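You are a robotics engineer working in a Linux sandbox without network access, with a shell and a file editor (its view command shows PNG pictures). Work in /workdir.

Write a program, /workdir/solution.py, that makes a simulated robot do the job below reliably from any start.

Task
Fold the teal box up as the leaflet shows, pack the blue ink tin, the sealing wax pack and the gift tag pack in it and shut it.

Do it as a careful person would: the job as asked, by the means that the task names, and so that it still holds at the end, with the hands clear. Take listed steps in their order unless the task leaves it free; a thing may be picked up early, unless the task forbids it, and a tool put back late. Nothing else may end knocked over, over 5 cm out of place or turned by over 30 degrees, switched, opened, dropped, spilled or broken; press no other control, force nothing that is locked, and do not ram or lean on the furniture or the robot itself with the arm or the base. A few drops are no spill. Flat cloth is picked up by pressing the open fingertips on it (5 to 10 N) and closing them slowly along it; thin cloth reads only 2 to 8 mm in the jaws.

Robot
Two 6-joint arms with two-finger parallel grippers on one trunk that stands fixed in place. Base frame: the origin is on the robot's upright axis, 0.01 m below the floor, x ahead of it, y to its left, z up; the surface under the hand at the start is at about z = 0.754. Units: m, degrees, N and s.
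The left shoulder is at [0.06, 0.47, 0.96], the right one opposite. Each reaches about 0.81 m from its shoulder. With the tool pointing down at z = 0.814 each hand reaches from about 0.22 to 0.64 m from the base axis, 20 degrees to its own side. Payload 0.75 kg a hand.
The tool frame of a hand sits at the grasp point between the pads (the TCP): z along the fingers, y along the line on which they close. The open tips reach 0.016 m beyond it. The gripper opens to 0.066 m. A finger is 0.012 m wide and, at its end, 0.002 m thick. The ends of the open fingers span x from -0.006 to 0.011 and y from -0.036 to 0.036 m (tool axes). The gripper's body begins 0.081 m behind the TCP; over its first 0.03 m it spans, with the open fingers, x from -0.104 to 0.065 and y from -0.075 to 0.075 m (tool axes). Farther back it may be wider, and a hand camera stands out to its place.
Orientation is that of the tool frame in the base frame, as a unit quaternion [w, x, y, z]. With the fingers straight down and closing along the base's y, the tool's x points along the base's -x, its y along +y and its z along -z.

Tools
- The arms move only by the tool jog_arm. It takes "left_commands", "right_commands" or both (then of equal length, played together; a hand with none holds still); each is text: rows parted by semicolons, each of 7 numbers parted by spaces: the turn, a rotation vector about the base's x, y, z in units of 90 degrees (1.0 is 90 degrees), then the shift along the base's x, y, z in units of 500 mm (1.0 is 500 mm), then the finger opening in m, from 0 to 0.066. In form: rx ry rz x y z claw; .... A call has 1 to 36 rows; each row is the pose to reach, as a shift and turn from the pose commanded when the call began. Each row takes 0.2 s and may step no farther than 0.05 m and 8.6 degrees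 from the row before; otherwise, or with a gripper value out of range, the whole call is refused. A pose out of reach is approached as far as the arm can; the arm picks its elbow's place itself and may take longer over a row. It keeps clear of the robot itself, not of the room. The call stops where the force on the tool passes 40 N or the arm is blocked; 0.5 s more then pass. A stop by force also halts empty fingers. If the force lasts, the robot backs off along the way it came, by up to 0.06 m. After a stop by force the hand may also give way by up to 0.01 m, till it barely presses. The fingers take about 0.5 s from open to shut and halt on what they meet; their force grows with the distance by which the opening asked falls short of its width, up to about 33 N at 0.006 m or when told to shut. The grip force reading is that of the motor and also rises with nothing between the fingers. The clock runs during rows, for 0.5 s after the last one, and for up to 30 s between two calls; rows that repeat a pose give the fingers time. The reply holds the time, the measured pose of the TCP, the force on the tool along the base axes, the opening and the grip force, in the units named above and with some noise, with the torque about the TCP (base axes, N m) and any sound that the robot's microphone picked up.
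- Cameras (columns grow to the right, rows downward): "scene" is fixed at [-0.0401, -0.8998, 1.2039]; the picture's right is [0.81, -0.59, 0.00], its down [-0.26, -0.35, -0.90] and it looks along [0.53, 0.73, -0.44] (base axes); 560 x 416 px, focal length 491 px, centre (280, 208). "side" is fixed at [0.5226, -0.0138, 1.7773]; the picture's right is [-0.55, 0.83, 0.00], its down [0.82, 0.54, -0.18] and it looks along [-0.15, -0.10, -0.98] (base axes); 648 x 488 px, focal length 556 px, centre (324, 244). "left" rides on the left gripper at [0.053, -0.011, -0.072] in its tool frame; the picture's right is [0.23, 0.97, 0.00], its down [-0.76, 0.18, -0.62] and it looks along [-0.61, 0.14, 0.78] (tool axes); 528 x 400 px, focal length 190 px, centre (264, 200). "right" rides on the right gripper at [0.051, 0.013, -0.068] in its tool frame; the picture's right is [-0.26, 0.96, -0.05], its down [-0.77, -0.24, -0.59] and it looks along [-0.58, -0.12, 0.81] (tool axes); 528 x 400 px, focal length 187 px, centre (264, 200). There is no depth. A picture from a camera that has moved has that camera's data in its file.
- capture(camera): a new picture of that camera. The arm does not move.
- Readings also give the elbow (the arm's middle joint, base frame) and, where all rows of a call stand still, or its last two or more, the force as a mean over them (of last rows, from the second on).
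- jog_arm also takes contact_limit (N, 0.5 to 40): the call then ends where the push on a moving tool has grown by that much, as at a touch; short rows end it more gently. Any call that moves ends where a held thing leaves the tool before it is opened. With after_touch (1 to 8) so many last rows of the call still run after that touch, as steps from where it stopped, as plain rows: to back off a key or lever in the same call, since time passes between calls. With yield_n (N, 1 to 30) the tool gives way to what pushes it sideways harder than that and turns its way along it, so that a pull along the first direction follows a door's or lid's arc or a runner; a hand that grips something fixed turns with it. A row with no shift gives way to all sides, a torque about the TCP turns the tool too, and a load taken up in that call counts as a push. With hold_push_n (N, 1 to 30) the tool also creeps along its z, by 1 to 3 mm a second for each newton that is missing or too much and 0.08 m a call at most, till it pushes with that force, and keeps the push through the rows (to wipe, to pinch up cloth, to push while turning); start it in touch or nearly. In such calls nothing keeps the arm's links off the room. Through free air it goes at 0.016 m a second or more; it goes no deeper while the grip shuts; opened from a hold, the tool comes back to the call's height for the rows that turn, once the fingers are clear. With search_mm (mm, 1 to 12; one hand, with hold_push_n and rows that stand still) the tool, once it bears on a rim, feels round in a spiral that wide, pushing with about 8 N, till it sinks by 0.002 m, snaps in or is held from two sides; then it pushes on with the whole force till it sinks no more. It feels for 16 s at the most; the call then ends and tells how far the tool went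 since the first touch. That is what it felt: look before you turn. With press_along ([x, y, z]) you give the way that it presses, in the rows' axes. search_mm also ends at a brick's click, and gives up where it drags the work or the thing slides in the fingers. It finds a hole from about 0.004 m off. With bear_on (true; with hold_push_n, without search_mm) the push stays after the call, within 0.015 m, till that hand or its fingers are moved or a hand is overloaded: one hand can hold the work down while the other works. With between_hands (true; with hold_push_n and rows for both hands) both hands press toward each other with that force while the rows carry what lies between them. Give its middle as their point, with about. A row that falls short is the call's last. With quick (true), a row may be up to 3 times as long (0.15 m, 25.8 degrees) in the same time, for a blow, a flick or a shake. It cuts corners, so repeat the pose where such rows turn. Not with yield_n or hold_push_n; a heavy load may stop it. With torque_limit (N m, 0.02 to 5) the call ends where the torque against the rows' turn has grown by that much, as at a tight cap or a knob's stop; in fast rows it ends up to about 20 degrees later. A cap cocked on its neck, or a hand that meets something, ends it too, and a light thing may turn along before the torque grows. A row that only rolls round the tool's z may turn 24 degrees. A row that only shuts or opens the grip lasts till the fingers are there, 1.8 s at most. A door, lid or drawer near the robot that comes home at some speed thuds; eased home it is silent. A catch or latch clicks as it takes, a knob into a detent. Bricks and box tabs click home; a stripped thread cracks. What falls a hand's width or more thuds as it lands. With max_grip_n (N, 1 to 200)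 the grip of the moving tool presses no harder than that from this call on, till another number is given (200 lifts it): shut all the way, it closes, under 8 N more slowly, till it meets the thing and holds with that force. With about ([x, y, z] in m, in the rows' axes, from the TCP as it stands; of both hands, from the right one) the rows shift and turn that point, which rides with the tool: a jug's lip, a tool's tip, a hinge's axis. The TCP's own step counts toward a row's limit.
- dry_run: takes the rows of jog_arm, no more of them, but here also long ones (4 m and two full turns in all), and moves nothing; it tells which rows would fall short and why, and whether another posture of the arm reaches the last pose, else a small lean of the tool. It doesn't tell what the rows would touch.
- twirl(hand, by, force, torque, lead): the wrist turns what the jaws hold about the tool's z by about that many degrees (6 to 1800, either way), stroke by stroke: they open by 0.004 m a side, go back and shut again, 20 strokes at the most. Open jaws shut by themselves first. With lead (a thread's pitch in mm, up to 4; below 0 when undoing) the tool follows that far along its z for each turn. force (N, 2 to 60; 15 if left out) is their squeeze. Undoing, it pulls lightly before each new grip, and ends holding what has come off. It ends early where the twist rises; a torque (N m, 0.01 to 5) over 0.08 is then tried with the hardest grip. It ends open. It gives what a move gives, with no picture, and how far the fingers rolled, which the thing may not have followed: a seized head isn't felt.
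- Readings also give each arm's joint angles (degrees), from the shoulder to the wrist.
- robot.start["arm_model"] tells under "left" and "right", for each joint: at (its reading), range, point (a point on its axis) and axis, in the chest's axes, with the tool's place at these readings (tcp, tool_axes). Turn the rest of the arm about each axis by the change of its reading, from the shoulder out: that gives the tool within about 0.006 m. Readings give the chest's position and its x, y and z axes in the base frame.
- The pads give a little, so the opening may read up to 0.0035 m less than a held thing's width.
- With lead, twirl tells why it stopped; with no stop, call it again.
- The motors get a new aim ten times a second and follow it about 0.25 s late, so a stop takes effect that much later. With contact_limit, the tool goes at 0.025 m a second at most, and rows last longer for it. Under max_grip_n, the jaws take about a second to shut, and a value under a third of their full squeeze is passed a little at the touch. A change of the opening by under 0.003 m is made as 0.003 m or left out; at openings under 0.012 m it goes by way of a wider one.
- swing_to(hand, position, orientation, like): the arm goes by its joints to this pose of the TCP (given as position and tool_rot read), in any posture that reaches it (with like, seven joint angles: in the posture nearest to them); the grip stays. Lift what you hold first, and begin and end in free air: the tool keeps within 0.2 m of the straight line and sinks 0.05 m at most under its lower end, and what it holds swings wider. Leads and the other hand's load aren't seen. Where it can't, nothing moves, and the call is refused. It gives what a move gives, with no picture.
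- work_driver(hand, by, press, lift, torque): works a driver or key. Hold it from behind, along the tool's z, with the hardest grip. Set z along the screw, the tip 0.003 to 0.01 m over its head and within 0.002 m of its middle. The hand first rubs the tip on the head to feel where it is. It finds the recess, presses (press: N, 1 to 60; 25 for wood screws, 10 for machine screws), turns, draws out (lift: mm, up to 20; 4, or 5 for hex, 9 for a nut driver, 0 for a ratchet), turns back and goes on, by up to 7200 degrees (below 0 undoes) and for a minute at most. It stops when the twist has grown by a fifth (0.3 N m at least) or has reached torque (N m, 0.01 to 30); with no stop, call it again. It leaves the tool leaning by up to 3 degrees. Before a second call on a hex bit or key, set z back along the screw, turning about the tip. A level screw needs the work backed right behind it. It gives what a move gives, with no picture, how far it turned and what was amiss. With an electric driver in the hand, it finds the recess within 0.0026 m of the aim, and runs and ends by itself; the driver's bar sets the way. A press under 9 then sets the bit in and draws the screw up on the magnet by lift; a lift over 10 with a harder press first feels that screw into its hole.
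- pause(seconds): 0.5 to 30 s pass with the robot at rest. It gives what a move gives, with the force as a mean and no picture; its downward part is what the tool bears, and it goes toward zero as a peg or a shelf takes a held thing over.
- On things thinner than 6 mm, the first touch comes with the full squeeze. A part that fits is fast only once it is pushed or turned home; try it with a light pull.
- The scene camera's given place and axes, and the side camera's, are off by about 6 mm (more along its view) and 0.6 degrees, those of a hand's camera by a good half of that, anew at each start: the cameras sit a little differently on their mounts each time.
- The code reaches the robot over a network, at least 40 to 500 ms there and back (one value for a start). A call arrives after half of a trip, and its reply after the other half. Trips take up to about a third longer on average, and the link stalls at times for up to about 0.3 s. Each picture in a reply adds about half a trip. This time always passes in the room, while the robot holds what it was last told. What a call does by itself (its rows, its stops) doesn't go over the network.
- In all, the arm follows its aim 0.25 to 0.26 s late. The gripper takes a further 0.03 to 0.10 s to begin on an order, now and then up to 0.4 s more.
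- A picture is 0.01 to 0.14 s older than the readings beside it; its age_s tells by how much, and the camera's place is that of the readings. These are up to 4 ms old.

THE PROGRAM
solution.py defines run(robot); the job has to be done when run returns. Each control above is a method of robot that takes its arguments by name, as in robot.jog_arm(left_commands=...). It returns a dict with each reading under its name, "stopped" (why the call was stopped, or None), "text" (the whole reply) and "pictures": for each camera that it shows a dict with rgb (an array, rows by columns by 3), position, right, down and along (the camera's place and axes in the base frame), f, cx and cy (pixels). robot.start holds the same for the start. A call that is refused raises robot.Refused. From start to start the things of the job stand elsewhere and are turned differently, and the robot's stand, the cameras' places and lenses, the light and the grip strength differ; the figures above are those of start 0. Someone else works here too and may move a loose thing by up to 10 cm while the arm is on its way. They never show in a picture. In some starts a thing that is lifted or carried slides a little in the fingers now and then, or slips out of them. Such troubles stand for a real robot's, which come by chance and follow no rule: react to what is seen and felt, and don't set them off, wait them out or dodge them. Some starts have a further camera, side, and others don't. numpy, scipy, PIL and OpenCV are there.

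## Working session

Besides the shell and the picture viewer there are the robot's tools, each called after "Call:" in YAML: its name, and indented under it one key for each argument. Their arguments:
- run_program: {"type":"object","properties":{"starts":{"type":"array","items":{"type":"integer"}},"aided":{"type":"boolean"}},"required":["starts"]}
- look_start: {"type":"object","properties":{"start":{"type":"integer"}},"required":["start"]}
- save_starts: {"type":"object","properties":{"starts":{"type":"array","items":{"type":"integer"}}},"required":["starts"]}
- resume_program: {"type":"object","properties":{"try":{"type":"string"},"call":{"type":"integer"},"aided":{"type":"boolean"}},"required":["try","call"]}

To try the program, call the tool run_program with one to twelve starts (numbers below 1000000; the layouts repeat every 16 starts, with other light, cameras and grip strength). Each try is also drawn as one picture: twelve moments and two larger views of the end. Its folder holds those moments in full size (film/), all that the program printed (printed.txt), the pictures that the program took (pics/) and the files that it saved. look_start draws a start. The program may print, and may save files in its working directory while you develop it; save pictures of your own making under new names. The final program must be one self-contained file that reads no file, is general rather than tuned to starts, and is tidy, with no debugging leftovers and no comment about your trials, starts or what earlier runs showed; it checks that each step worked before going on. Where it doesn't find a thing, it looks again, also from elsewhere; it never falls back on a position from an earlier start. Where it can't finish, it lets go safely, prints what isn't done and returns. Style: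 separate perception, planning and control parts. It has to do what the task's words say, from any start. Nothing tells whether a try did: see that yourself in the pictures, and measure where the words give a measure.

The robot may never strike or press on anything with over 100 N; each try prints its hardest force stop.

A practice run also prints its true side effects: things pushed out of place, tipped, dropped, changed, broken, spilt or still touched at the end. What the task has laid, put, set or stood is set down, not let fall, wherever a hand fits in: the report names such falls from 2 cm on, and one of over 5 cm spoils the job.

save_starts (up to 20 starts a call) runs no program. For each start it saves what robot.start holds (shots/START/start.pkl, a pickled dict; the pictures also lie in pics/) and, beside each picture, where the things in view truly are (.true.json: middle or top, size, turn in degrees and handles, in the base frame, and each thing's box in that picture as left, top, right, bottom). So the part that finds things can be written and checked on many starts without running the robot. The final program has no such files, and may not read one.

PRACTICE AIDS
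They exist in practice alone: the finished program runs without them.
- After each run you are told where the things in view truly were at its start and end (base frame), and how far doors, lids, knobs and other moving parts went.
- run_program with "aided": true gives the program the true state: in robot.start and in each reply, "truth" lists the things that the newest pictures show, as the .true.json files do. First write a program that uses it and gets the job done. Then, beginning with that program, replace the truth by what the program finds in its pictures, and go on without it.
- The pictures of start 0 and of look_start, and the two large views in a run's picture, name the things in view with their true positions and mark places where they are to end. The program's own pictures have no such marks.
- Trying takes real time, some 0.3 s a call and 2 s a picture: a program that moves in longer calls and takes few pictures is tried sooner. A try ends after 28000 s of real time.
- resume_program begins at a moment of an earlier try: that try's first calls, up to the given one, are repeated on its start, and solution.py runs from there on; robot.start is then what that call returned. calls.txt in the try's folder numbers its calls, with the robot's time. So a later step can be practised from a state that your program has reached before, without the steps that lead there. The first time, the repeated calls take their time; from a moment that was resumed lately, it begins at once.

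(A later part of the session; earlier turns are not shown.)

View /workdir/runs/002_start1/film.png

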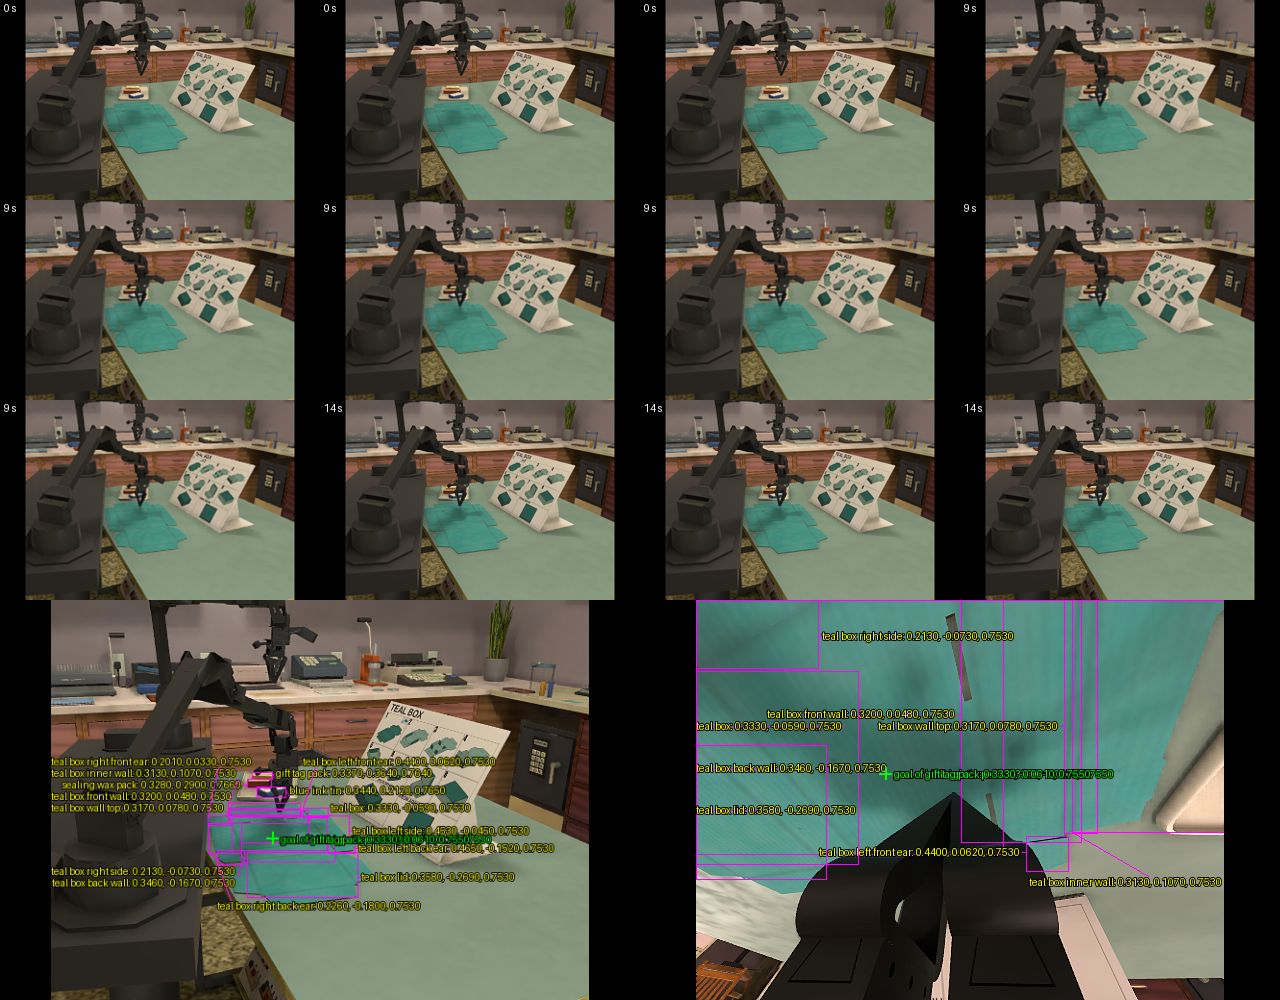

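```bash
cd /workdir; cat > mont.py <<'E'
import sys,glob
from PIL import Image,ImageDraw
def mont(files,out,cols=3,W=None):
    ims=[Image.open(f).convert('RGB') for f in files]
    W=W or max(i.size[0] for i in ims); H=int(W*0.757)
    rows=(len(ims)+cols-1)//cols
    S=Image.new('RGB',(W*cols,H*rows))
    for k,(f,im) in enumerate(zip(files,ims)):
        im=im.resize((W,H),Image.LANCZOS); ImageDraw.Draw(im).text((3,3),f.split('/')[-1][:-4],fill=(255,255,0))
        S.paste(im,((k%cols)*W,(k//cols)*H))
    S.save(out)
if __name__=='__main__':
    mont(sys.argv[3:],'/workdir/tmp/m.png',int(sys.argv[1]),int(sys.argv[2]))
E
python3 mont.py 3 600 runs/002_start1/pics/00[249]_right.png
```

```text
(no output)
```

View /workdir/tmp/m.png

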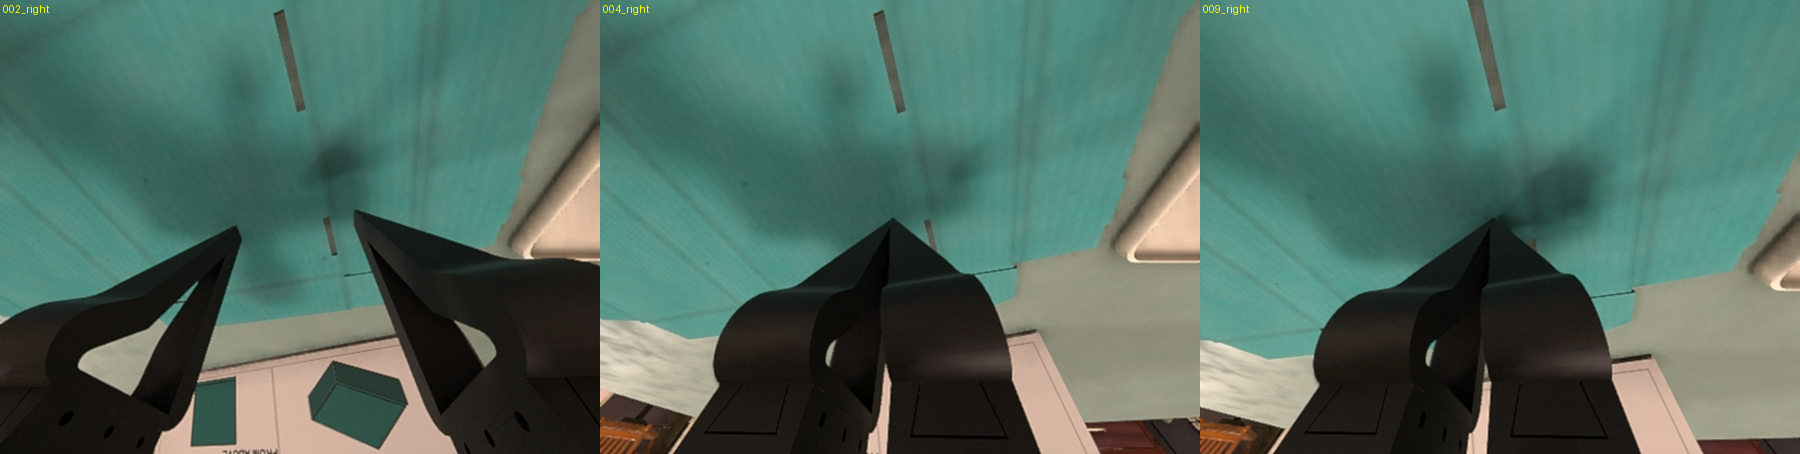

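```bash
cd /workdir; mkdir -p src exp; cat > src/a_geometry.py <<'E'
import cv2
import numpy as np
from scipy.optimize import least_squares
from scipy.spatial.transform import Rotation

# ======================================================================================
# Geometry and kinematics
# ======================================================================================

MM = 0.001
EX, EY, EZ = np.eye(3)


def vec(*values):
    return np.array(values, float)


def unit(v):
    return np.asarray(v, float) / np.linalg.norm(v)


def rot(rotvec):
    """Rotation matrix of a rotation vector (radians)."""
    return cv2.Rodrigues(np.asarray(rotvec, float))[0]


def rotvec(matrix):
    return Rotation.from_matrix(matrix).as_rotvec()


def turn(axis, degrees):
    return rot(np.asarray(axis, float) * np.radians(degrees))


def pose(rotation=None, position=None):
    """A 4 x 4 rigid transform."""
    t = np.eye(4)
    if rotation is not None:
        t[:3, :3] = rotation
    if position is not None:
        t[:3, 3] = position
    return t


def inverse(t):
    return pose(t[:3, :3].T, -t[:3, :3].T @ t[:3, 3])


def apply(t, points):
    return np.asarray(points, float) @ t[:3, :3].T + t[:3, 3]


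def between(a, b, s):
    """The pose at the fraction s of the way from a to b."""
    r = rot(s * rotvec(b[:3, :3] @ a[:3, :3].T)) @ a[:3, :3]
    return pose(r, a[:3, 3] + s * (b[:3, 3] - a[:3, 3]))


def gap(a, b):
    """Distance (m) and angle (degrees) between two poses."""
    return (np.linalg.norm(a[:3, 3] - b[:3, 3]),
            np.degrees(np.linalg.norm(rotvec(b[:3, :3] @ a[:3, :3].T))))


class Kinematics:
    """One arm: waist, shoulder, elbow, forearm roll, wrist pitch, wrist roll (radians)."""

    UPPER = vec(0.05955, 0, 0.3)
    FOREARM = 0.3
    HAND = 0.1997
    TOOL_AXES = np.array([[0, 0, 1.0], [0, 1, 0], [-1, 0, 0]])
    JOINTS = [0, 1, 3, 4, 5, 6]

    def __init__(self, model):
        self.shoulder = np.array(model["point"][1]) + vec(0, 0, 0.96)
        mirror = np.sign(model["axis"][0][2])
        self.signs = vec(mirror, 1, 1, mirror, 1, mirror)
        self.low, self.high = np.radians(np.array(model["range"])[self.JOINTS]).T

    def from_reading(self, angles):
        return np.radians(np.array(angles)[self.JOINTS]) * self.signs

    def chain(self, q):
        """Tool pose, and a point on and the direction of each joint's axis."""
        waist = rot(EZ * q[0])
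        elbow = self.shoulder + waist @ rot(EY * q[1]) @ self.UPPER
        fore = waist @ rot(EY * (q[1] + q[2] - np.pi / 2)) @ rot(EX * q[3])
        wrist = elbow + fore[:, 0] * self.FOREARM
        hand = fore @ rot(EY * q[4]) @ rot(EX * q[5])
        tool = pose(hand @ self.TOOL_AXES, wrist + hand[:, 0] * self.HAND)
        points = np.array([self.shoulder, self.shoulder, elbow, wrist, wrist, wrist])
        axes = np.array([EZ, waist[:, 1], waist[:, 1], fore[:, 0], fore[:, 1], hand[:, 0]])
        return tool, points, axes

    def forward(self, q):
        return self.chain(q)[0]

    def inverse(self, tool):
        """Joint angles (elbow up, wrist bent down) and by how much the reach falls short."""
        hand = tool[:3, :3] @ self.TOOL_AXES.T
        w = tool[:3, 3] - hand[:, 0] * self.HAND - self.shoulder
        upper, lean = np.linalg.norm(self.UPPER), np.arctan2(self.UPPER[0], self.UPPER[2])
        far = np.linalg.norm(w)
        d = np.clip(far, 0.05, upper + self.FOREARM - 1e-4)
        bend = np.arccos((d * d - upper ** 2 - self.FOREARM ** 2) / (2 * upper * self.FOREARM))
        rise = np.arctan2(self.FOREARM * np.sin(bend), upper + self.FOREARM * np.cos(bend))
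        q0 = np.arctan2(w[1], w[0])
        q1 = np.arctan2(np.hypot(w[0], w[1]), w[2]) - rise - lean
        q2 = bend + lean
        m = (rot(EZ * q0) @ rot(EY * (q1 + q2 - np.pi / 2))).T @ hand
        q = vec(q0, q1, q2, np.arctan2(m[1, 0], -m[2, 0]), np.arccos(np.clip(m[0, 0], -1, 1)),
                np.arctan2(m[0, 1], m[0, 2]))
        return q, far - d
E
cat > exp/dev.py <<'E'

# ---- development helpers
import pickle, os, time
class Rec:
    def __init__(self, robot):
        self._r=robot; self.start=robot.start; self.Refused=robot.Refused; self.n=0
        self._f=open('log.pkl','wb'); self._dump('start',{},robot.start); self.truth={}; self._tr(robot.start); self.note=None
    def _tr(self,r):
        for t in r.get('truth') or []: self.truth[t['name'].replace('teal box ','')]=t
    def _dump(self,name,kw,r):
        q=dict(r); q['pictures']={k:{a:b for a,b in v.items() if a!='rgb'} for k,v in r.get('pictures',{}).items()}
        pickle.dump((self.n,name,kw,q,self.__dict__.get('note')),self._f); self._f.flush()
    def __getattr__(self,name):
        f=getattr(self._r,name)
        def g(**kw):
            self.n+=1
            r=f(**kw); self._dump(name,kw,r); self._tr(r); self.note=None
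            return r
        return g
E
cat > exp/e1.py <<'E'
DOWN=np.diag([-1.,1,-1])
def meas(r,h):
    q=r[h+'_tool_rot']; return pose(Rotation.from_quat(q[1:]+q[:1]).as_matrix(), r[h+'_position'])
def run(robot):
    robot=Rec(robot)
    K={h:Kinematics(robot.start['arm_model'][h]) for h in ('left','right')}
    cmd={}
    def swing(h,T):
        q=Rotation.from_matrix(T[:3,:3]).as_quat()
        robot.note={h:T}
        r=robot.swing_to(hand=h,position=[float(x) for x in T[:3,3]],orientation=[float(q[3])]+[float(x) for x in q[:3]])
        cmd[h]=T; print(h,'swing',r['t'],r['stopped'],np.round((meas(r,h)-T)[:3,3]*1000,1))
    def go(h,T,w=0.066,v=0.03):
        d,a=gap(cmd[h],T); n=int(max(d/v,a/7))+1
        rows=[]
        for i in list(range(1,n+1))+[n,n]:
            P=between(cmd[h],T,i/n)
            rows.append(' '.join('%.6f'%x for x in list(rotvec(P[:3,:3]@cmd[h][:3,:3].T)/(np.pi/2))+list((P[:3,3]-cmd[h][:3,3])*2)+[w]))
        robot.note={h:T}
        r=robot.jog_arm(**{h+'_commands':';'.join(rows)})
        cmd[h]=T
        tail=r['text'].split('\n')[-1]
        if not tail.startswith('chest'): print(robot.n,tail); swing(h,T)
        return r
    park={'left':pose(DOWN,[0.3,0.42,1.0]),'right':pose(DOWN,[0.3,-0.45,1.0])}
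    for h in park: swing(h,park[h])
    robot.capture(camera='side'); robot.capture(camera='scene')
    c=np.array(robot.truth['teal box']['centre'])
    rng=np.random.default_rng(1)
    for h,s in (('left',1),('right',-1)):
        k=0
        while k<30:
            R=turn(EX,-s*rng.uniform(-10,40))@turn(EY,rng.uniform(-20,25))@turn(EZ,-s*rng.uniform(-30,100))@DOWN
            T=pose(R,c+[rng.uniform(-0.03,0.06),rng.uniform(-0.15,0.2),rng.uniform(0.06,0.16)])
            q,short=K[h].inverse(T)
            if short>0 or q[1]>np.radians(67) or q[4]<0.3 or q[2]<0.5: continue
            k+=1
            go(h,T); robot.capture(camera=h)
        go(h,park[h])
    # look at each other
    go('right',pose(DOWN,[0.33,-0.05,0.92]))
    for yaw,w in ((0,0.066),(-90,0.066),(-90,0.0),(90,0.0)):
        go('right',pose(turn(EZ,yaw)@DOWN,[0.33,-0.05,0.92]),w)
        if yaw==0: go('left',pose(turn(EX,-45)@turn(EZ,-90)@DOWN,[0.33,0.10,0.95]))
        robot.capture(camera='left')
        robot.capture(camera='scene')
E
cat src/a_geometry.py exp/dev.py exp/e1.py > solution.py
python3 - <<'E'
exec(open('/workdir/src/a_geometry.py').read())
import pickle
for i in (0,5):
  d=pickle.load(open(f'/workdir/shots/{i}/start.pkl','rb'))
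  for h in ('left','right'):
    K=Kinematics(d['arm_model'][h]); q=K.from_reading(d['arm_model'][h]['at'])
    T=K.forward(q); print(T[:3,3],d[h+'_position'],np.abs(T[:3,:3].T-d['arm_model'][h]['tool_axes']).max(),np.abs(K.inverse(T)[0]-q).max(), d['chest position'])
E
```

```text
[0.34891902 0.05281647 1.01214665] [0.3491, 0.053, 1.0121] 0.0007849166424590531 3.3306690738754696e-16 [-0.0001, 0.0002, 0.9599]
[ 0.3094903  -0.17133048  1.05448013] [0.3095, -0.1713, 1.0543] 0.0008436029383445433 2.220446049250313e-16 [-0.0001, 0.0002, 0.9599]
[0.30844311 0.38868369 1.06667125] [0.3084, 0.3888, 1.0666] 0.0007733410866957734 6.661338147750939e-16 [0.0001, -0.0, 0.9602]
[0.28616836 0.02341886 0.94432778] [0.2863, 0.0232, 0.9444] 0.0009589690278913286 3.3306690738754696e-16 [0.0001, -0.0, 0.9602]
```

Call:
run_program:
  starts: [1,6]
  aided: true

```text
start 1: the program ran to its end; ended at 210 s after 140 calls; force stops 0; side effects: none; picture: runs/003_start1/film.png
truly, at the start (base frame, m): teal box middle [0.333, -0.059, 0.753], turned -173.0 degrees; blue ink tin middle [0.344, 0.212, 0.765], turned 32.0 degrees; teal box inside top [0.333, -0.061, 0.755], turned -173.0 degrees; sealing wax pack middle [0.328, 0.29, 0.766], turned -6.0 degrees; gift tag pack middle [0.337, 0.364, 0.764], turned 171.0 degrees; teal box front wall middle [0.32, 0.048, 0.753], turned to -0.0 degrees (shut 90.0, open 0.0); teal box wall top middle [0.317, 0.078, 0.753], turned to -0.0 degrees (shut 90.0, open 0.0); teal box left front ear middle [0.44, 0.062, 0.753], turned to -0.0 degrees (shut 90.0, open 0.0); teal box inner wall middle [0.313, 0.107, 0.753], turned to -0.0 degrees (shut 90.0, open 0.0); teal box left side middle [0.453, -0.045, 0.753],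 turned to 0.0 degrees (shut 90.0, open 0.0); teal box right front ear middle [0.201, 0.033, 0.753], turned to -0.0 degrees (shut 90.0, open 0.0); teal box right side middle [0.213, -0.073, 0.753], turned to 0.0 degrees (shut 90.0, open 0.0); teal box back wall middle [0.346, -0.167, 0.753], turned to -0.0 degrees (shut 90.0, open 0.0); teal box left back ear middle [0.465, -0.152, 0.753], turned to 0.0 degrees (shut 90.0, open 0.0); teal box right back ear middle [0.226, -0.18, 0.753], turned to 0.0 degrees (shut 90.0, open 0.0); picking tray middle [0.342, 0.292, 0.758], turned -7.0 degrees
truly, at the end (base frame, m): teal box middle [0.333, -0.059, 0.753], turned -173.0 degrees; blue ink tin middle [0.344, 0.212, 0.765], turned 32.0 degrees; teal box inside top [0.333, -0.061, 0.755], turned -173.0 degrees; sealing wax pack middle [0.328, 0.29, 0.766], turned -6.0 degrees; gift tag pack middle [0.337, 0.364, 0.764], turned 171.0 degrees; teal box front wall middle [0.32, 0.048, 0.753], turned to -0.0 degrees (shut 90.0, open 0.0); teal box back wall middle [0.346, -0.167, 0.753], turned to -0.0 degrees (shut 90.0, open 0.0); teal box inner wall middle [0.313, 0.107, 0.753], turned to -0.0 degrees (shut 90.0, open 0.0); teal box right side middle [0.213, -0.073, 0.753], turned to 0.0 degrees (shut 90.0, open 0.0); teal box wall top middle [0.317, 0.078, 0.753], turned to -0.0 degrees (shut 90.0, open 0.0); teal box left side middle [0.453, -0.045, 0.753], turned to 0.0 degrees (shut 90.0, open 0.0); teal box right front ear middle [0.201, 0.033, 0.753], turned to -0.0 degrees (shut 90.0, open 0.0); teal box left front ear middle [0.44, 0.062, 0.753], turned to -0.0 degrees (shut 90.0, open 0.0); teal box right back ear middle [0.226, -0.18, 0.753], turned to 0.0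 degrees (shut 90.0, open 0.0); teal box left back ear middle [0.465, -0.152, 0.753], turned to 0.0 degrees (shut 90.0, open 0.0); teal box lid middle [0.358, -0.269, 0.753], turned to 0.0 degrees (shut 90.0, open 0.0)
truly, parts that move: teal box front wall turns from 90 (shut) to 0 (open) degrees: -0 at the start, -0 to -0 on the way, -0 at the end; teal box wall top turns from 90 (shut) to 0 (open) degrees: -0 at the start, -0 to -0 on the way, -0 at the end; teal box left front ear turns from 90 (shut) to 0 (open) degrees: -0 at the start, -0 to -0 on the way, -0 at the end; teal box inner wall turns from 90 (shut) to 0 (open) degrees: -0 at the start, -0 to -0 on the way, -0 at the end; teal box left side turns from 90 (shut) to 0 (open) degrees: 0 at the start, 0 to 0 on the way, 0 at the end; teal box right front ear turns from 90 (shut) to 0 (open) degrees: -0 at the start, -0 to -0 on the way, -0 at the end; teal box right side turns from 90 (shut) to 0 (open) degrees: 0 at the start, 0 to 0 on the way, 0 at the end; teal box back wall turns from 90 (shut) to 0 (open) degrees: -0 at the start, -0 to -0 on the way, -0 at the end
left swing 1.4 None [ 0.1 -1.2 -3.7]
right swing 4.0 None [-0.4  0.9 -3.8]

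start 6: the program ran to its end; ended at 212 s after 140 calls; force stops 0; side effects: none; picture: runs/003_start6/film.png
truly, at the start (base frame, m): teal box middle [0.338, -0.087, 0.747], turned 179.0 degrees; blue ink tin middle [0.278, 0.371, 0.758], turned 64.0 degrees; teal box inside top [0.338, -0.089, 0.749], turned 179.0 degrees; sealing wax pack middle [0.282, 0.289, 0.76], turned -143.0 degrees; gift tag pack middle [0.306, 0.208, 0.758], turned -105.0 degrees; picking tray middle [0.306, 0.282, 0.752], turned 2.0 degrees; teal box front wall middle [0.34, 0.021, 0.747], turned to -0.0 degrees (shut 90.0, open 0.0); teal box wall top middle [0.341, 0.051, 0.747], turned to -0.0 degrees (shut 90.0, open 0.0); teal box inner wall middle [0.341, 0.08, 0.747], turned to -0.0 degrees (shut 90.0, open 0.0); teal box left side middle [0.459, -0.089, 0.747], turned to 0.0 degrees (shut 90.0, open 0.0); teal box left front ear middle [0.461, 0.018, 0.747], turned to -0.0 degrees (shut 90.0, open 0.0); teal box right side middle [0.218, -0.085, 0.747], turned to 0.0 degrees (shut 90.0, open 0.0); teal box right front ear middle [0.22, 0.022, 0.747], turned to -0.0 degrees (shut 90.0, open 0.0); teal box back wall middle [0.337, -0.195, 0.747], turned to -0.0 degrees (shut 90.0, open 0.0); box leaflet middle [0.61, -0.037, 0.878], turned -98.0 degrees; teal box left back ear middle [0.457, -0.197, 0.747], turned to 0.0 degrees (shut 90.0, open 0.0)
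truly, at the end (base frame, m): teal box middle [0.338, -0.087, 0.747], turned 179.0 degrees; blue ink tin middle [0.278, 0.371, 0.758], turned 64.0 degrees; teal box inside top [0.338, -0.089, 0.749], turned 179.0 degrees; sealing wax pack middle [0.282, 0.289, 0.76], turned -143.0 degrees; gift tag pack middle [0.306, 0.208, 0.758], turned -105.0 degrees; teal box front wall middle [0.34, 0.021, 0.747], turned to -0.0 degrees (shut 90.0, open 0.0); teal box inner wall middle [0.341, 0.08, 0.747], turned to -0.0 degrees (shut 90.0, open 0.0); teal box wall top middle [0.341, 0.051, 0.747], turned to -0.0 degrees (shut 90.0, open 0.0); teal box right side middle [0.218, -0.085, 0.747], turned to 0.0 degrees (shut 90.0, open 0.0); teal box right front ear middle [0.22, 0.022, 0.747], turned to -0.0 degrees (shut 90.0, open 0.0); teal box left side middle [0.459, -0.089, 0.747], turned to 0.0 degrees (shut 90.0, open 0.0); teal box back wall middle [0.337, -0.195, 0.747], turned to -0.0 degrees (shut 90.0, open 0.0); teal box left front ear middle [0.461, 0.018, 0.747], turned to -0.0 degrees (shut 90.0, open 0.0); teal box right back ear middle [0.216, -0.193, 0.747], turned to 0.0 degrees (shut 90.0, open 0.0); teal box left back ear middle [0.457, -0.197, 0.747], turned to 0.0 degrees (shut 90.0, open 0.0); picking tray middle [0.306, 0.282, 0.752], turned 2.0 degrees
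truly, parts that move: teal box front wall turns from 90 (shut) to 0 (open) degrees: -0 at the start, -0 to -0 on the way, -0 at the end; teal box wall top turns from 90 (shut) to 0 (open) degrees: -0 at the start, -0 to -0 on the way, -0 at the end; teal box inner wall turns from 90 (shut) to 0 (open) degrees: -0 at the start, -0 to -0 on the way, -0 at the end; teal box left side turns from 90 (shut) to 0 (open) degrees: 0 at the start, 0 to 0 on the way, 0 at the end; teal box left front ear turns from 90 (shut) to 0 (open) degrees: -0 at the start, -0 to -0 on the way, -0 at the end; teal box right side turns from 90 (shut) to 0 (open) degrees: 0 at the start, 0 to 0 on the way, 0 at the end; teal box right front ear turns from 90 (shut) to 0 (open) degrees: -0 at the start, -0 to -0 on the way, -0 at the end; teal box back wall turns from 90 (shut) to 0 (open) degrees: -0 at the start, -0 to -0 on the way, -0 at the end
left swing 1.2 None [ 1.  -1.9 -3.6]
right swing 3.5 None [-0.1  1.5 -3.9]
```

```bash
cd /workdir; ls -la --time-style=full-iso runs/*/log.pkl runs/*/solution.py
```

```text
-rw-r--r-- 1 agent agent   1326 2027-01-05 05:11:27.749929112 +0000 runs/002_start1/solution.py
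-rw-r--r-- 1 agent agent 639519 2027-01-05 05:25:21.658527820 +0000 runs/003_start1/log.pkl
-rw-r--r-- 1 agent agent   7015 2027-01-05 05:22:28.879490318 +0000 runs/003_start1/solution.py
-rw-r--r-- 1 agent agent 636017 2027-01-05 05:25:47.998528931 +0000 runs/003_start6/log.pkl
-rw-r--r-- 1 agent agent   7015 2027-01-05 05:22:52.111186225 +0000 runs/003_start6/solution.py
```

```bash
cd /workdir; cat > lib.py <<'E'
import pickle,glob,sys,json
from PIL import Image
for f in sorted(glob.glob('/workdir/src/*.py')): exec(compile(open(f).read(),f,'exec'))
np.set_printoptions(precision=2,suppress=True,linewidth=200)
def load(run):
    out=[]
    with open(f'/workdir/runs/{run}/log.pkl','rb') as f:
        while True:
            try: out.append(pickle.load(f))
            except EOFError: break
    return out
def meas(r,h):
    q=r[h+'_tool_rot']; return pose(Rotation.from_quat(q[1:]+q[:1]).as_matrix(), r[h+'_position'])
def getpic(run,n,r,cam):
    p=dict(r['pictures'][cam]); p['rgb']=np.array(Image.open(f'/workdir/runs/{run}/pics/{n:03d}_{cam}.png').convert('RGB')); return p
def trueframe(i):
    T={}
    for f in glob.glob(f'/workdir/shots/{i}/pics/*.true.json'):
        for t in json.load(open(f))['things']: T[t['name'].replace('teal box ','')]=t
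    ref={'back wall':((0,-108.3),(0,-81.6)),'front wall':((0,108.1),(0,81.6)),'inner wall':((0,167.5),(0,141.3)),'left side':((120.5,0),(94,0)),'right side':((-120.5,0),(-94,0)),'wall top':((0,138),(0,134.5)),
    'left back ear':((120.5,-107.5),(121.3,-78.3)),'right back ear':((-120.5,-107.5),(-121.3,-78.3)),'left front ear':((120.5,107.5),(121.3,78.3)),'right front ear':((-120.5,107.5),(-121.3,78.3))}
    A=[];B=[]
    for n,(c,p) in ref.items():
        if n in T: A+=[c,p];B+=[T[n]['centre'],T[n]['pivot']]
    A=np.array(A)/1000;B=np.array(B);a=A[:,0]+1j*A[:,1];b=B[:,0]+1j*B[:,1]
    ang=np.angle(np.sum((b-b.mean())*np.conj(a-a.mean()))); o=b.mean()-a.mean()*np.exp(1j*ang)
    z=(sum(T['teal box']['foot_top_z'])+T['teal box']['centre'][2])/3-0.0015
    return pose(rot(EZ*ang),[o.real,o.imag,z]),T
E
cat > tmp/fr.py <<'E'
from lib import *
for run in ['003_start1','003_start6']:
  L=load(run)
  for h in ('left','right'):
    K=Kinematics(L[0][3]['arm_model'][h]); prev=None; E=[];S=[];Q=[]
    for n,name,kw,r,note in L:
        if note and h in note:
            qc,_=K.inverse(note[h]); qm=K.from_reading(r[h+'_joint angles'])
            if prev is not None:
                q1,_=K.inverse(between(prev,note[h],0.8))
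                E.append(np.degrees(qm-qc));S.append(np.degrees(qc-q1));Q.append(qc)
            prev=note[h]
    E=np.array(E);S=np.array(S);Q=np.array(Q)
    print(run,h)
    if run=='003_start1' and h=='left':
        for e,s,q in list(zip(E,S,Q))[:14]: print(e,s.round(1),np.degrees(q).round())
    for j in range(6):
        p=S[:,j]>0.8;m=S[:,j]<-0.8
        print('  j',j,'pos %.2f+-%.2f neg %.2f+-%.2f'%(E[p,j].mean(),E[p,j].std(),E[m,j].mean(),E[m,j].std()))
E
PYTHONPATH=. python3 tmp/fr.py; cd runs/003_start1/pics; ls | tail -18 | tr '\n' ' '; python3 /workdir/mont.py 3 600 130_left.png 133_left.png 136_left.png 139_left.png 010_left.png 075_right.png
```

```text
148_right.json 148_right.png 154_left.json 154_left.png 155_scene.json 155_scene.png 157_left.json 157_left.png 158_scene.json 158_scene.png 160_left.json 160_left.png 161_scene.json 161_scene.png 163_left.json 163_left.png 164_scene.json 164_scene.png Traceback (most recent call last):
  File "/workdir/tmp/fr.py", line 1, in <module>
    from lib import *
  File "/workdir/lib.py", line 3, in <module>
    for f in sorted(glob.glob('/workdir/src/*.py')): exec(compile(open(f).read(),f,'exec'))
                                                     ~~~~^^^^^^^^^^^^^^^^^^^^^^^^^^^^^^^^^^
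  File "/workdir/src/a_geometry.py", line 1, in <module>
    import cv2
ModuleNotFoundError: No module named 'cv2'
Traceback (most recent call last):
  File "/workdir/mont.py", line 13, in <module>
    mont(sys.argv[3:],'/workdir/tmp/m.png',int(sys.argv[1]),int(sys.argv[2]))
    ~~~~^^^^^^^^^^^^^^^^^^^^^^^^^^^^^^^^^^^^^^^^^^^^^^^^^^^^^^^^^^^^^^^^^^^^^
  File "/workdir/mont.py", line 4, in mont
    ims=[Image.open(f).convert('RGB') for f in files]
         ~~~~~~~~~~^^^
FileNotFoundError: [Errno 2] No such file or directory: '130_left.png'
```

View /workdir/tmp/m.png

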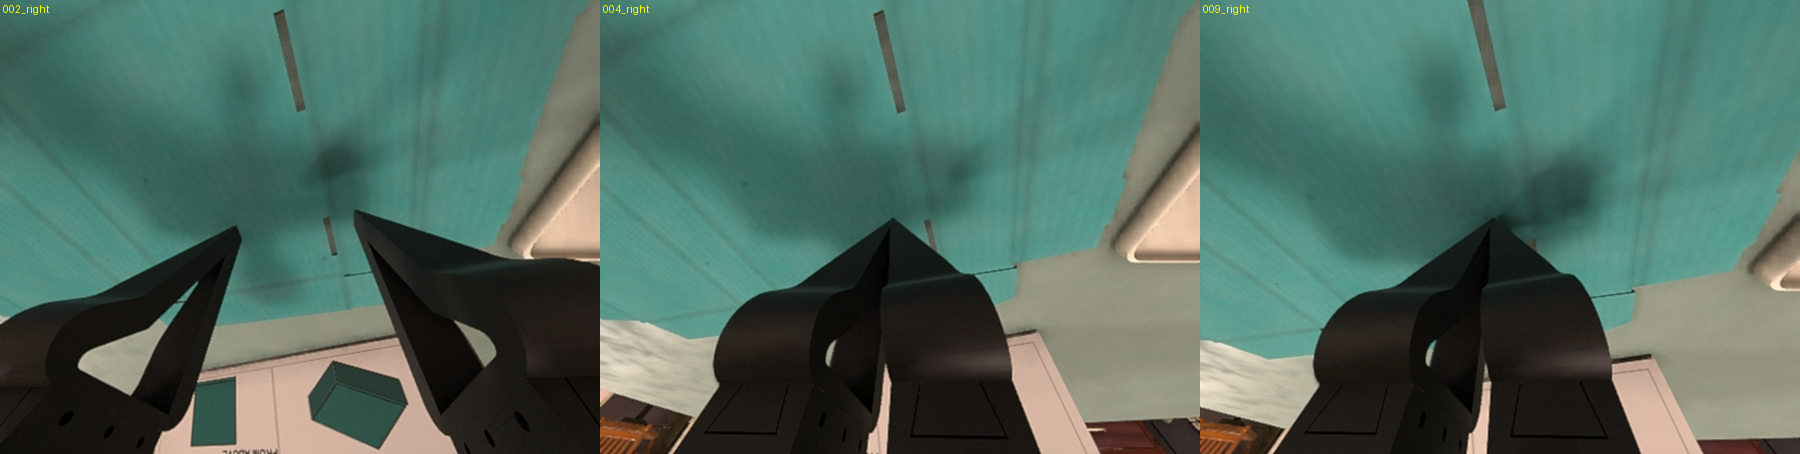

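```bash
cd /workdir; cat > py <<'E'
#!/bin/bash
PYTHONPATH=/workdir:$PYTHONPATH exec python3 "$@"
E
chmod +x py; python3 - <<'E'
s=open('/workdir/lib.py').read()
s=s.replace("""            except EOFError: break
""","""            except Exception: break
    files=sorted([f for f in glob.glob(f'/workdir/runs/{run}/pics/*.png')],key=lambda f:int(f.split('/')[-1].split('_')[0]))
    caps=[o for o in out if o[1]=='capture']
    for o,f in zip(caps,files[len(files)-len(caps):]):
        for p in o[3]['pictures'].values(): p['file']=f
""")
s=s.replace("""def getpic(run,n,r,cam):
    p=dict(r['pictures'][cam]); p['rgb']=np.array(Image.open(f'/workdir/runs/{run}/pics/{n:03d}_{cam}.png').convert('RGB')); return p""","""def getpic(r):
    p=dict(list(r['pictures'].values())[0]); p['rgb']=np.array(Image.open(p['file']).convert('RGB')); return p""")
open('/workdir/lib.py','w').write(s)
E
./py tmp/fr.py; head -8 runs/003_start1/calls.txt; cd runs/003_start1/pics; python3 /workdir/mont.py 3 600 154_left.png 157_left.png 160_left.png 163_left.png $(ls *_left.png | sed -n 4p) 148_right.png
```

```text
003_start1 left
[ 0.28  0.33  0.94  0.46  0.23 -0.81] [ -4.6  11.2  -8.5 -11.4  -5.7  14.3] [-52.  20. 108. -36.  30.  17.]
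[ 0.16  0.05  2.05 -0.07 -0.76 -0.24] [ -2.2   9.1 -18.5   4.9  13.8   3.2] [-65.  48.  44.   7.  85.   2.]
[-0.16  2.23 -0.32  0.16  0.87  0.22] [ 1.4 -2.4  5.2 -0.2 -6.3 -2.6] [-58.  31.  78.   6.  50. -11.]
[ 0.31  0.57  0.81  0.12 -0.13  0.49] [-0.4  3.3 -5.4 -1.9  7.8 -4. ] [-62.  44.  53.   0.  91. -32.]
[-0.24  2.09  0.37  0.33  0.08 -0.65] [ 1.3 -0.8  3.1 -3.9 -7.8 13.1] [-59.  35.  74.  -4.  50.  20.]
[ 0.12  2.21 -0.62 -0.56  0.44  0.72] [ 0.9 -1.   3.2  4.3  0.4 -0.9] [-55.  28.  90.  17.  53.  17.]
[ 0.28  1.61 -0.01 -0.21  0.37  0.46] [-0.6  0.1  0.9  1.3 -1.6 -7.4] [-57.  28.  95.  21.  44. -18.]
[-0.27  1.81  0.03  0.15  0.34  0.  ] [  0.5  -1.2   1.6 -13.1  -0.9   8.9] [-54.  19. 103. -35.  34.  18.]
[-0.23  0.21  1.12  0.23 -0.27 -0.28] [ 1.7  3.6 -2.9  0.1  4.7  3.5] [-43.  34.  93. -45.  56.  45.]
[-0.14  0.5   0.65  0.07  0.89  0.02] [ -4.2   2.7  -3.9  20.   -2.8 -17.5] [-66.  38.  83.   9.  24.  -1.]
[ 0.32  0.46  1.31  0.05 -0.16  0.3 ] [-0.2  2.  -4.7 -1.9  4.  -9.4] [-68.  47.  61.   3.  45. -51.]
[-0.02  0.44  1.39  0.13 -0.4  -0.29] [ 2.7  3.2 -5.8  0.2  9.9  2.2] [-54.  54.  43.  -4.  92. -35.]
[-0.27  1.65  0.15  0.4   0.02 -0.18] [  1.3   0.4   3.4 -13.4  -3.3  24. ] [-51.  38.  84. -41.  44.  53.]
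[ 0.15  0.46  0.99 -0.33  0.36  0.62] [ -3.    1.3  -4.8  13.2   0.1 -28.8] [-65.  39.  74. -16.  28. -53.]
  j 0 pos -0.14+-0.10 neg 0.12+-0.13
  j 1 pos 0.47+-0.17 neg 1.89+-0.48
  j 2 pos 0.05+-0.32 neg 1.00+-0.36
  j 3 pos -0.10+-0.25 neg 0.30+-0.18
  j 4 pos -0.09+-0.26 neg 0.24+-0.34
  j 5 pos -0.38+-0.23 neg 0.40+-0.22
003_start1 right
  j 0 pos -0.24+-0.12 neg 0.28+-0.15
  j 1 pos 0.48+-0.21 neg 1.76+-0.40
  j 2 pos 0.08+-0.23 neg 0.95+-0.30
  j 3 pos -0.24+-0.15 neg 0.09+-0.12
  j 4 pos -0.14+-0.21 neg 0.24+-0.22
  j 5 pos -0.36+-0.17 neg 0.31+-0.23
003_start6 left
  j 0 pos -0.22+-0.16 neg 0.30+-0.12
  j 1 pos 0.51+-0.21 neg 1.77+-0.45
  j 2 pos 0.14+-0.42 neg 1.08+-0.35
  j 3 pos -0.18+-0.22 neg 0.17+-0.31
  j 4 pos -0.04+-0.20 neg 0.12+-0.26
  j 5 pos -0.18+-0.27 neg 0.49+-0.26
003_start6 right
  j 0 pos -0.27+-0.10 neg 0.30+-0.14
  j 1 pos 0.52+-0.38 neg 1.47+-0.40
  j 2 pos 0.29+-0.33 neg 1.06+-0.52
  j 3 pos -0.26+-0.27 neg 0.10+-0.21
  j 4 pos -0.11+-0.29 neg 0.11+-0.27
  j 5 pos -0.39+-0.27 neg 0.17+-0.32
1 1.4 s swing_to
2 4.0 s swing_to
3 4.3 s capture
4 4.7 s capture
5 8.6 s jog_arm
6 8.8 s capture
7 11.3 s jog_arm
8 11.5 s capture
```

View /workdir/tmp/m.png

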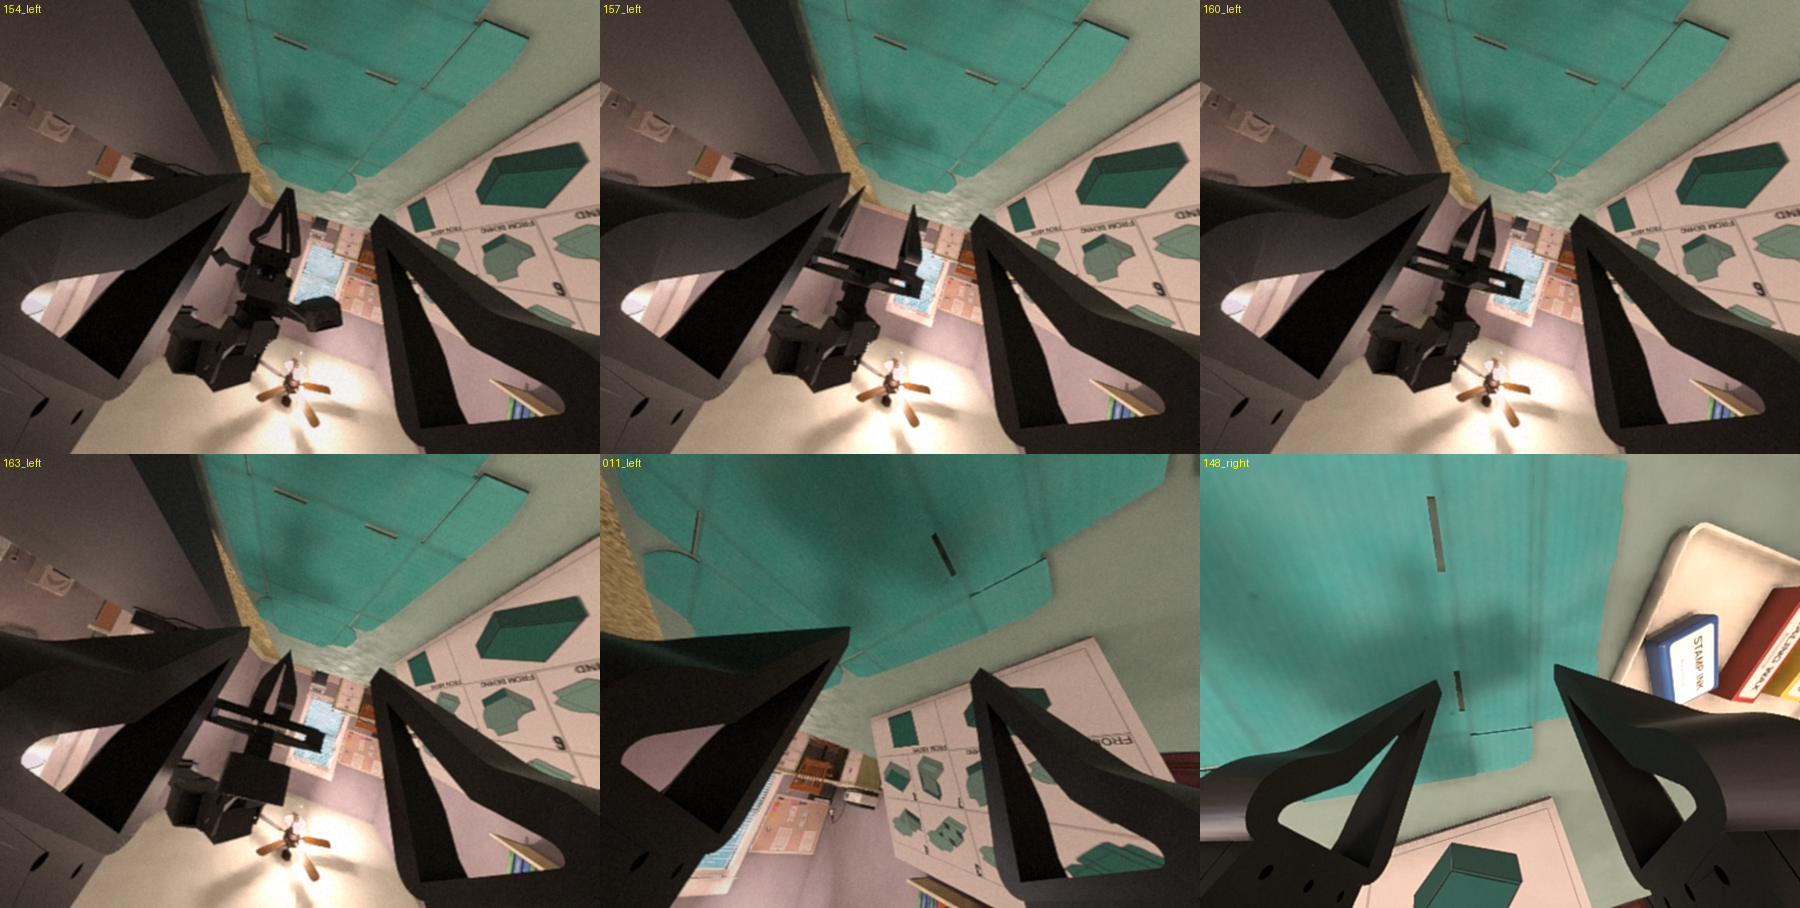

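```bash
cd /workdir
cat > exp/e2.py <<'E'
DOWN=np.diag([-1.,1,-1])
def run(robot):
    robot=Rec(robot)
    def swing(h,T):
        q=Rotation.from_matrix(T[:3,:3]).as_quat()
        robot.note={h:T}
        try: r=robot.swing_to(hand=h,position=[float(x) for x in T[:3,3]],orientation=[float(q[3])]+[float(x) for x in q[:3]])
        except robot.Refused as e: print(e)
    swing('right',pose(DOWN,[0.3,-0.55,1.0]))
    p=robot.start['pictures']['scene']
    print(p['position'],p['along'])
    P=p['position']+p['along']*0.33+p['down']*0.07
    print(P)
    z=p['down']
    for a in (0,45,90,135,180,-45,-90):
        x=turn(z,a)@p['right']
        swing('left',pose(np.array([x,np.cross(z,x),z]).T,P))
        robot.jog_arm(left_commands='0 0 0 0 0 0 0.066')
        robot.capture(camera='scene')
        robot.jog_arm(left_commands='0 0 0 0 0 0 0.0')
        robot.capture(camera='scene')
    swing('left',pose(DOWN,[0.25,0.5,1.0]))
    robot.capture(camera='scene');robot.capture(camera='side')
E
cat src/a_geometry.py exp/dev.py exp/e2.py > solution.py
./py - <<'E'
from lib import *
for i in range(16):
    d=pickle.load(open(f'shots/{i}/start.pkl','rb'))
    s=''
    for h in ('left','right'):
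        T=meas(d,h);p=d['pictures'][h]
        s+=f"{(apply(inverse(T),p['position'])*1000).round()} {T[:3,:3].T@p['along']} "
    print(i,d['pictures']['scene']['position'],d['pictures']['side']['position'],s,d['left_position'],d['right_position'])
E
```

```text
0 [-0.04 -0.9   1.2 ] [ 0.52 -0.01  1.78] [ 52. -11. -72.] [-0.61  0.14  0.78] [ 51.  13. -68.] [-0.58 -0.12  0.81]  [0.3491, 0.053, 1.0121] [0.3095, -0.1713, 1.0543]
1 [ 0.23 -1.22  1.22] [ 0.22 -0.33  1.76] [ 53. -15. -72.] [-0.6   0.12  0.79] [ 53.  13. -68.] [-0.53 -0.12  0.84]  [0.3625, 0.3247, 1.0629] [0.3507, 0.0025, 0.954]
2 [0.23 0.75 1.16] [ 0.4  -0.15  2.15] [ 54. -13. -71.] [-0.51  0.2   0.84] [ 56.  19. -71.] [-0.65 -0.12  0.75]  [0.3565, 0.2179, 1.0472] [0.2667, -0.1118, 1.0618]
3 [ 0.05 -0.9   1.04] [ 0.19 -0.18  1.77] [ 47. -15. -69.] [-0.54  0.08  0.84] [ 52.  11. -67.] [-0.55 -0.17  0.82]  [0.4378, 0.3063, 0.9972] [0.3375, -0.0989, 1.0216]
4 [0.08 0.64 1.22] [ 0.17 -0.15  1.77] [ 54. -10. -74.] [-0.6   0.09  0.8 ] [ 48.   8. -69.] [-0.6  -0.16  0.78]  [0.3558, 0.2192, 1.0319] [0.3306, -0.1224, 1.0395]
5 [ 0.68 -0.72  1.07] [ 0.13 -0.16  1.76] [ 54. -18. -72.] [-0.62  0.22  0.75] [ 48.   8. -69.] [-0.61 -0.23  0.76]  [0.3084, 0.3888, 1.0666] [0.2863, 0.0232, 0.9444]
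6 [-0.02  0.84  1.17] [ 0.61 -0.04  2.15] [ 54. -10. -73.] [-0.56  0.14  0.82] [ 52.   9. -71.] [-0.62 -0.15  0.77]  [0.3713, 0.3253, 0.9819] [0.3489, -0.0406, 0.9933]
7 [ 0.12 -0.95  1.07] [0.24 0.11 1.76] [ 54. -13. -73.] [-0.55  0.16  0.82] [ 48.  12. -68.] [-0.55 -0.09  0.83]  [0.3335, 0.1177, 1.0292] [0.3204, -0.1496, 1.0651]
8 [ 0.11 -0.85  1.28] [ 0.21 -0.31  1.76] [ 46. -11. -70.] [-0.62  0.2   0.76] [ 49.  18. -67.] [-0.62 -0.2   0.76]  [0.3248, 0.1402, 1.0544] [0.3358, -0.1069, 1.0063]
9 [ 0.03 -0.83  1.14] [ 0.54 -0.17  2.14] [ 54. -13. -74.] [-0.52  0.21  0.83] [ 52.   9. -67.] [-0.53 -0.17  0.83]  [0.3517, 0.2919, 1.0397] [0.3479, -0.0525, 1.0318]
10 [ 0.09 -1.33  1.27] [ 0.57 -0.17  1.8 ] [ 52. -20. -73.] [-0.62  0.19  0.76] [ 48.   7. -68.] [-0.65 -0.12  0.75]  [0.3314, 0.1221, 0.9852] [0.3913, -0.2529, 1.0237]
11 [ 0.17 -0.96  1.25] [-0.03 -0.15  1.74] [ 54. -20. -73.] [-0.61  0.18  0.77] [ 52.  13. -73.] [-0.54 -0.15  0.83]  [0.3444, 0.0769, 1.0006] [0.437, -0.315, 1.0042]
12 [ 0.18 -1.14  1.39] [ 0.27 -0.32  1.75] [ 43. -17. -69.] [-0.6   0.22  0.77] [ 47.  15. -72.] [-0.62 -0.23  0.75]  [0.438, 0.3622, 0.9741] [0.2866, -0.0241, 1.014]
13 [0.08 0.9  1.19] [0.09 0.07 1.8 ] [ 51. -20. -68.] [-0.64  0.1   0.76] [ 47.  17. -68.] [-0.62 -0.22  0.76]  [0.3405, 0.4774, 1.0196] [0.2833, 0.042, 0.9538]
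14 [-0.18  0.51  1.24] [0.69 0.03 1.73] [ 46. -15. -72.] [-0.56  0.12  0.82] [ 47.  18. -70.] [-0.51 -0.12  0.85]  [0.3644, 0.204, 0.9964] [0.3401, -0.09, 0.9918]
15 [0.31 0.81 1.16] [ 0.54 -0.13  1.81] [ 44. -15. -69.] [-0.54  0.12  0.83] [ 57.  15. -72.] [-0.5  -0.18  0.85]  [0.3606, 0.2109, 0.9802] [0.2751, -0.0898, 1.0796]
```

Call:
run_program:
  starts: [13]
  aided: true

```text
start 13: the program ran to its end; ended at 45 s after 39 calls; force stops 0; side effects: none; picture: runs/004_start13/film.png
truly, at the start (base frame, m): teal box middle [0.271, 0.004, 0.754], turned -173.0 degrees; blue ink tin middle [0.447, 0.282, 0.766], turned -120.0 degrees; teal box inside top [0.272, 0.002, 0.756], turned -173.0 degrees; sealing wax pack middle [0.374, 0.307, 0.767], turned -139.0 degrees; gift tag pack middle [0.291, 0.353, 0.766], turned -3.0 degrees; teal box front wall middle [0.258, 0.111, 0.754], turned to -0.0 degrees (shut 90.0, open 0.0); teal box left side middle [0.391, 0.019, 0.754], turned to 0.0 degrees (shut 90.0, open 0.0); teal box wall top middle [0.254, 0.141, 0.754], turned to -0.0 degrees (shut 90.0, open 0.0); teal box left front ear middle [0.377, 0.126, 0.754], turned to -0.0 degrees (shut 90.0, open 0.0); teal box back wall middle [0.285, -0.104, 0.754], turned to -0.0 degrees (shut 90.0, open 0.0); teal box inner wall middle [0.25, 0.17, 0.754], turned to -0.0 degrees (shut 90.0, open 0.0); teal box right side middle [0.152, -0.012, 0.754], turned to 0.0 degrees (shut 90.0, open 0.0); teal box left back ear middle [0.405, -0.087, 0.754], turned to 0.0 degrees (shut 90.0, open 0.0); dish soap middle [0.537, 0.461, 0.865], turned 168.0 degrees; teal box right back ear middle [0.166, -0.118, 0.754], turned to 0.0 degrees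 (shut 90.0, open 0.0); picking tray middle [0.364, 0.313, 0.759], turned 62.0 degrees
truly, at the end (base frame, m): teal box middle [0.271, 0.004, 0.754], turned -173.0 degrees; blue ink tin middle [0.447, 0.282, 0.766], turned -120.0 degrees; teal box inside top [0.272, 0.002, 0.756], turned -173.0 degrees; sealing wax pack middle [0.374, 0.307, 0.767], turned -139.0 degrees; gift tag pack middle [0.291, 0.353, 0.766], turned -3.0 degrees; picking tray middle [0.364, 0.313, 0.759], turned 62.0 degrees; dish soap middle [0.537, 0.461, 0.865], turned 168.0 degrees; teal box lid flap middle [0.311, -0.303, 0.754], turned to 0.0 degrees (shut 90.0, open 0.0); teal box inner wall middle [0.25, 0.17, 0.754], turned to -0.0 degrees (shut 90.0, open 0.0); teal box lid middle [0.299, -0.206, 0.754], turned to 0.0 degrees (shut 90.0, open 0.0); teal box right lid wing middle [0.19, -0.223, 0.754], turned to 0.0 degrees (shut 90.0, open 0.0); teal box wall top middle [0.254, 0.141, 0.754], turned to -0.0 degrees (shut 90.0, open 0.0); teal box left lid wing middle [0.408, -0.195, 0.754], turned to 0.0 degrees (shut 90.0, open 0.0)
truly, parts that move: teal box front wall turns from 90 (shut) to 0 (open) degrees: -0 at the start, -0 to -0 on the way, -0 at the end; teal box left side turns from 90 (shut) to 0 (open) degrees: 0 at the start, 0 to 0 on the way, 0 at the end; teal box wall top turns from 90 (shut) to 0 (open) degrees: -0 at the start, -0 to -0 on the way, -0 at the end; teal box left front ear turns from 90 (shut) to 0 (open) degrees: -0 at the start, -0 to -0 on the way, -0 at the end; teal box back wall turns from 90 (shut) to 0 (open) degrees: -0 at the start, -0 to -0 on the way, -0 at the end; teal box inner wall turns from 90 (shut) to 0 (open) degrees: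 -0 at the start, -0 to -0 on the way, -0 at the end; teal box right side turns from 90 (shut) to 0 (open) degrees: 0 at the start, 0 to 0 on the way, 0 at the end; teal box left back ear turns from 90 (shut) to 0 (open) degrees: 0 at the start, 0 to 0 on the way, 0 at the end
[0.0837 0.9006 1.1861] [ 0.2254 -0.9067 -0.3565]
[0.152062 0.625609 1.003054]
```

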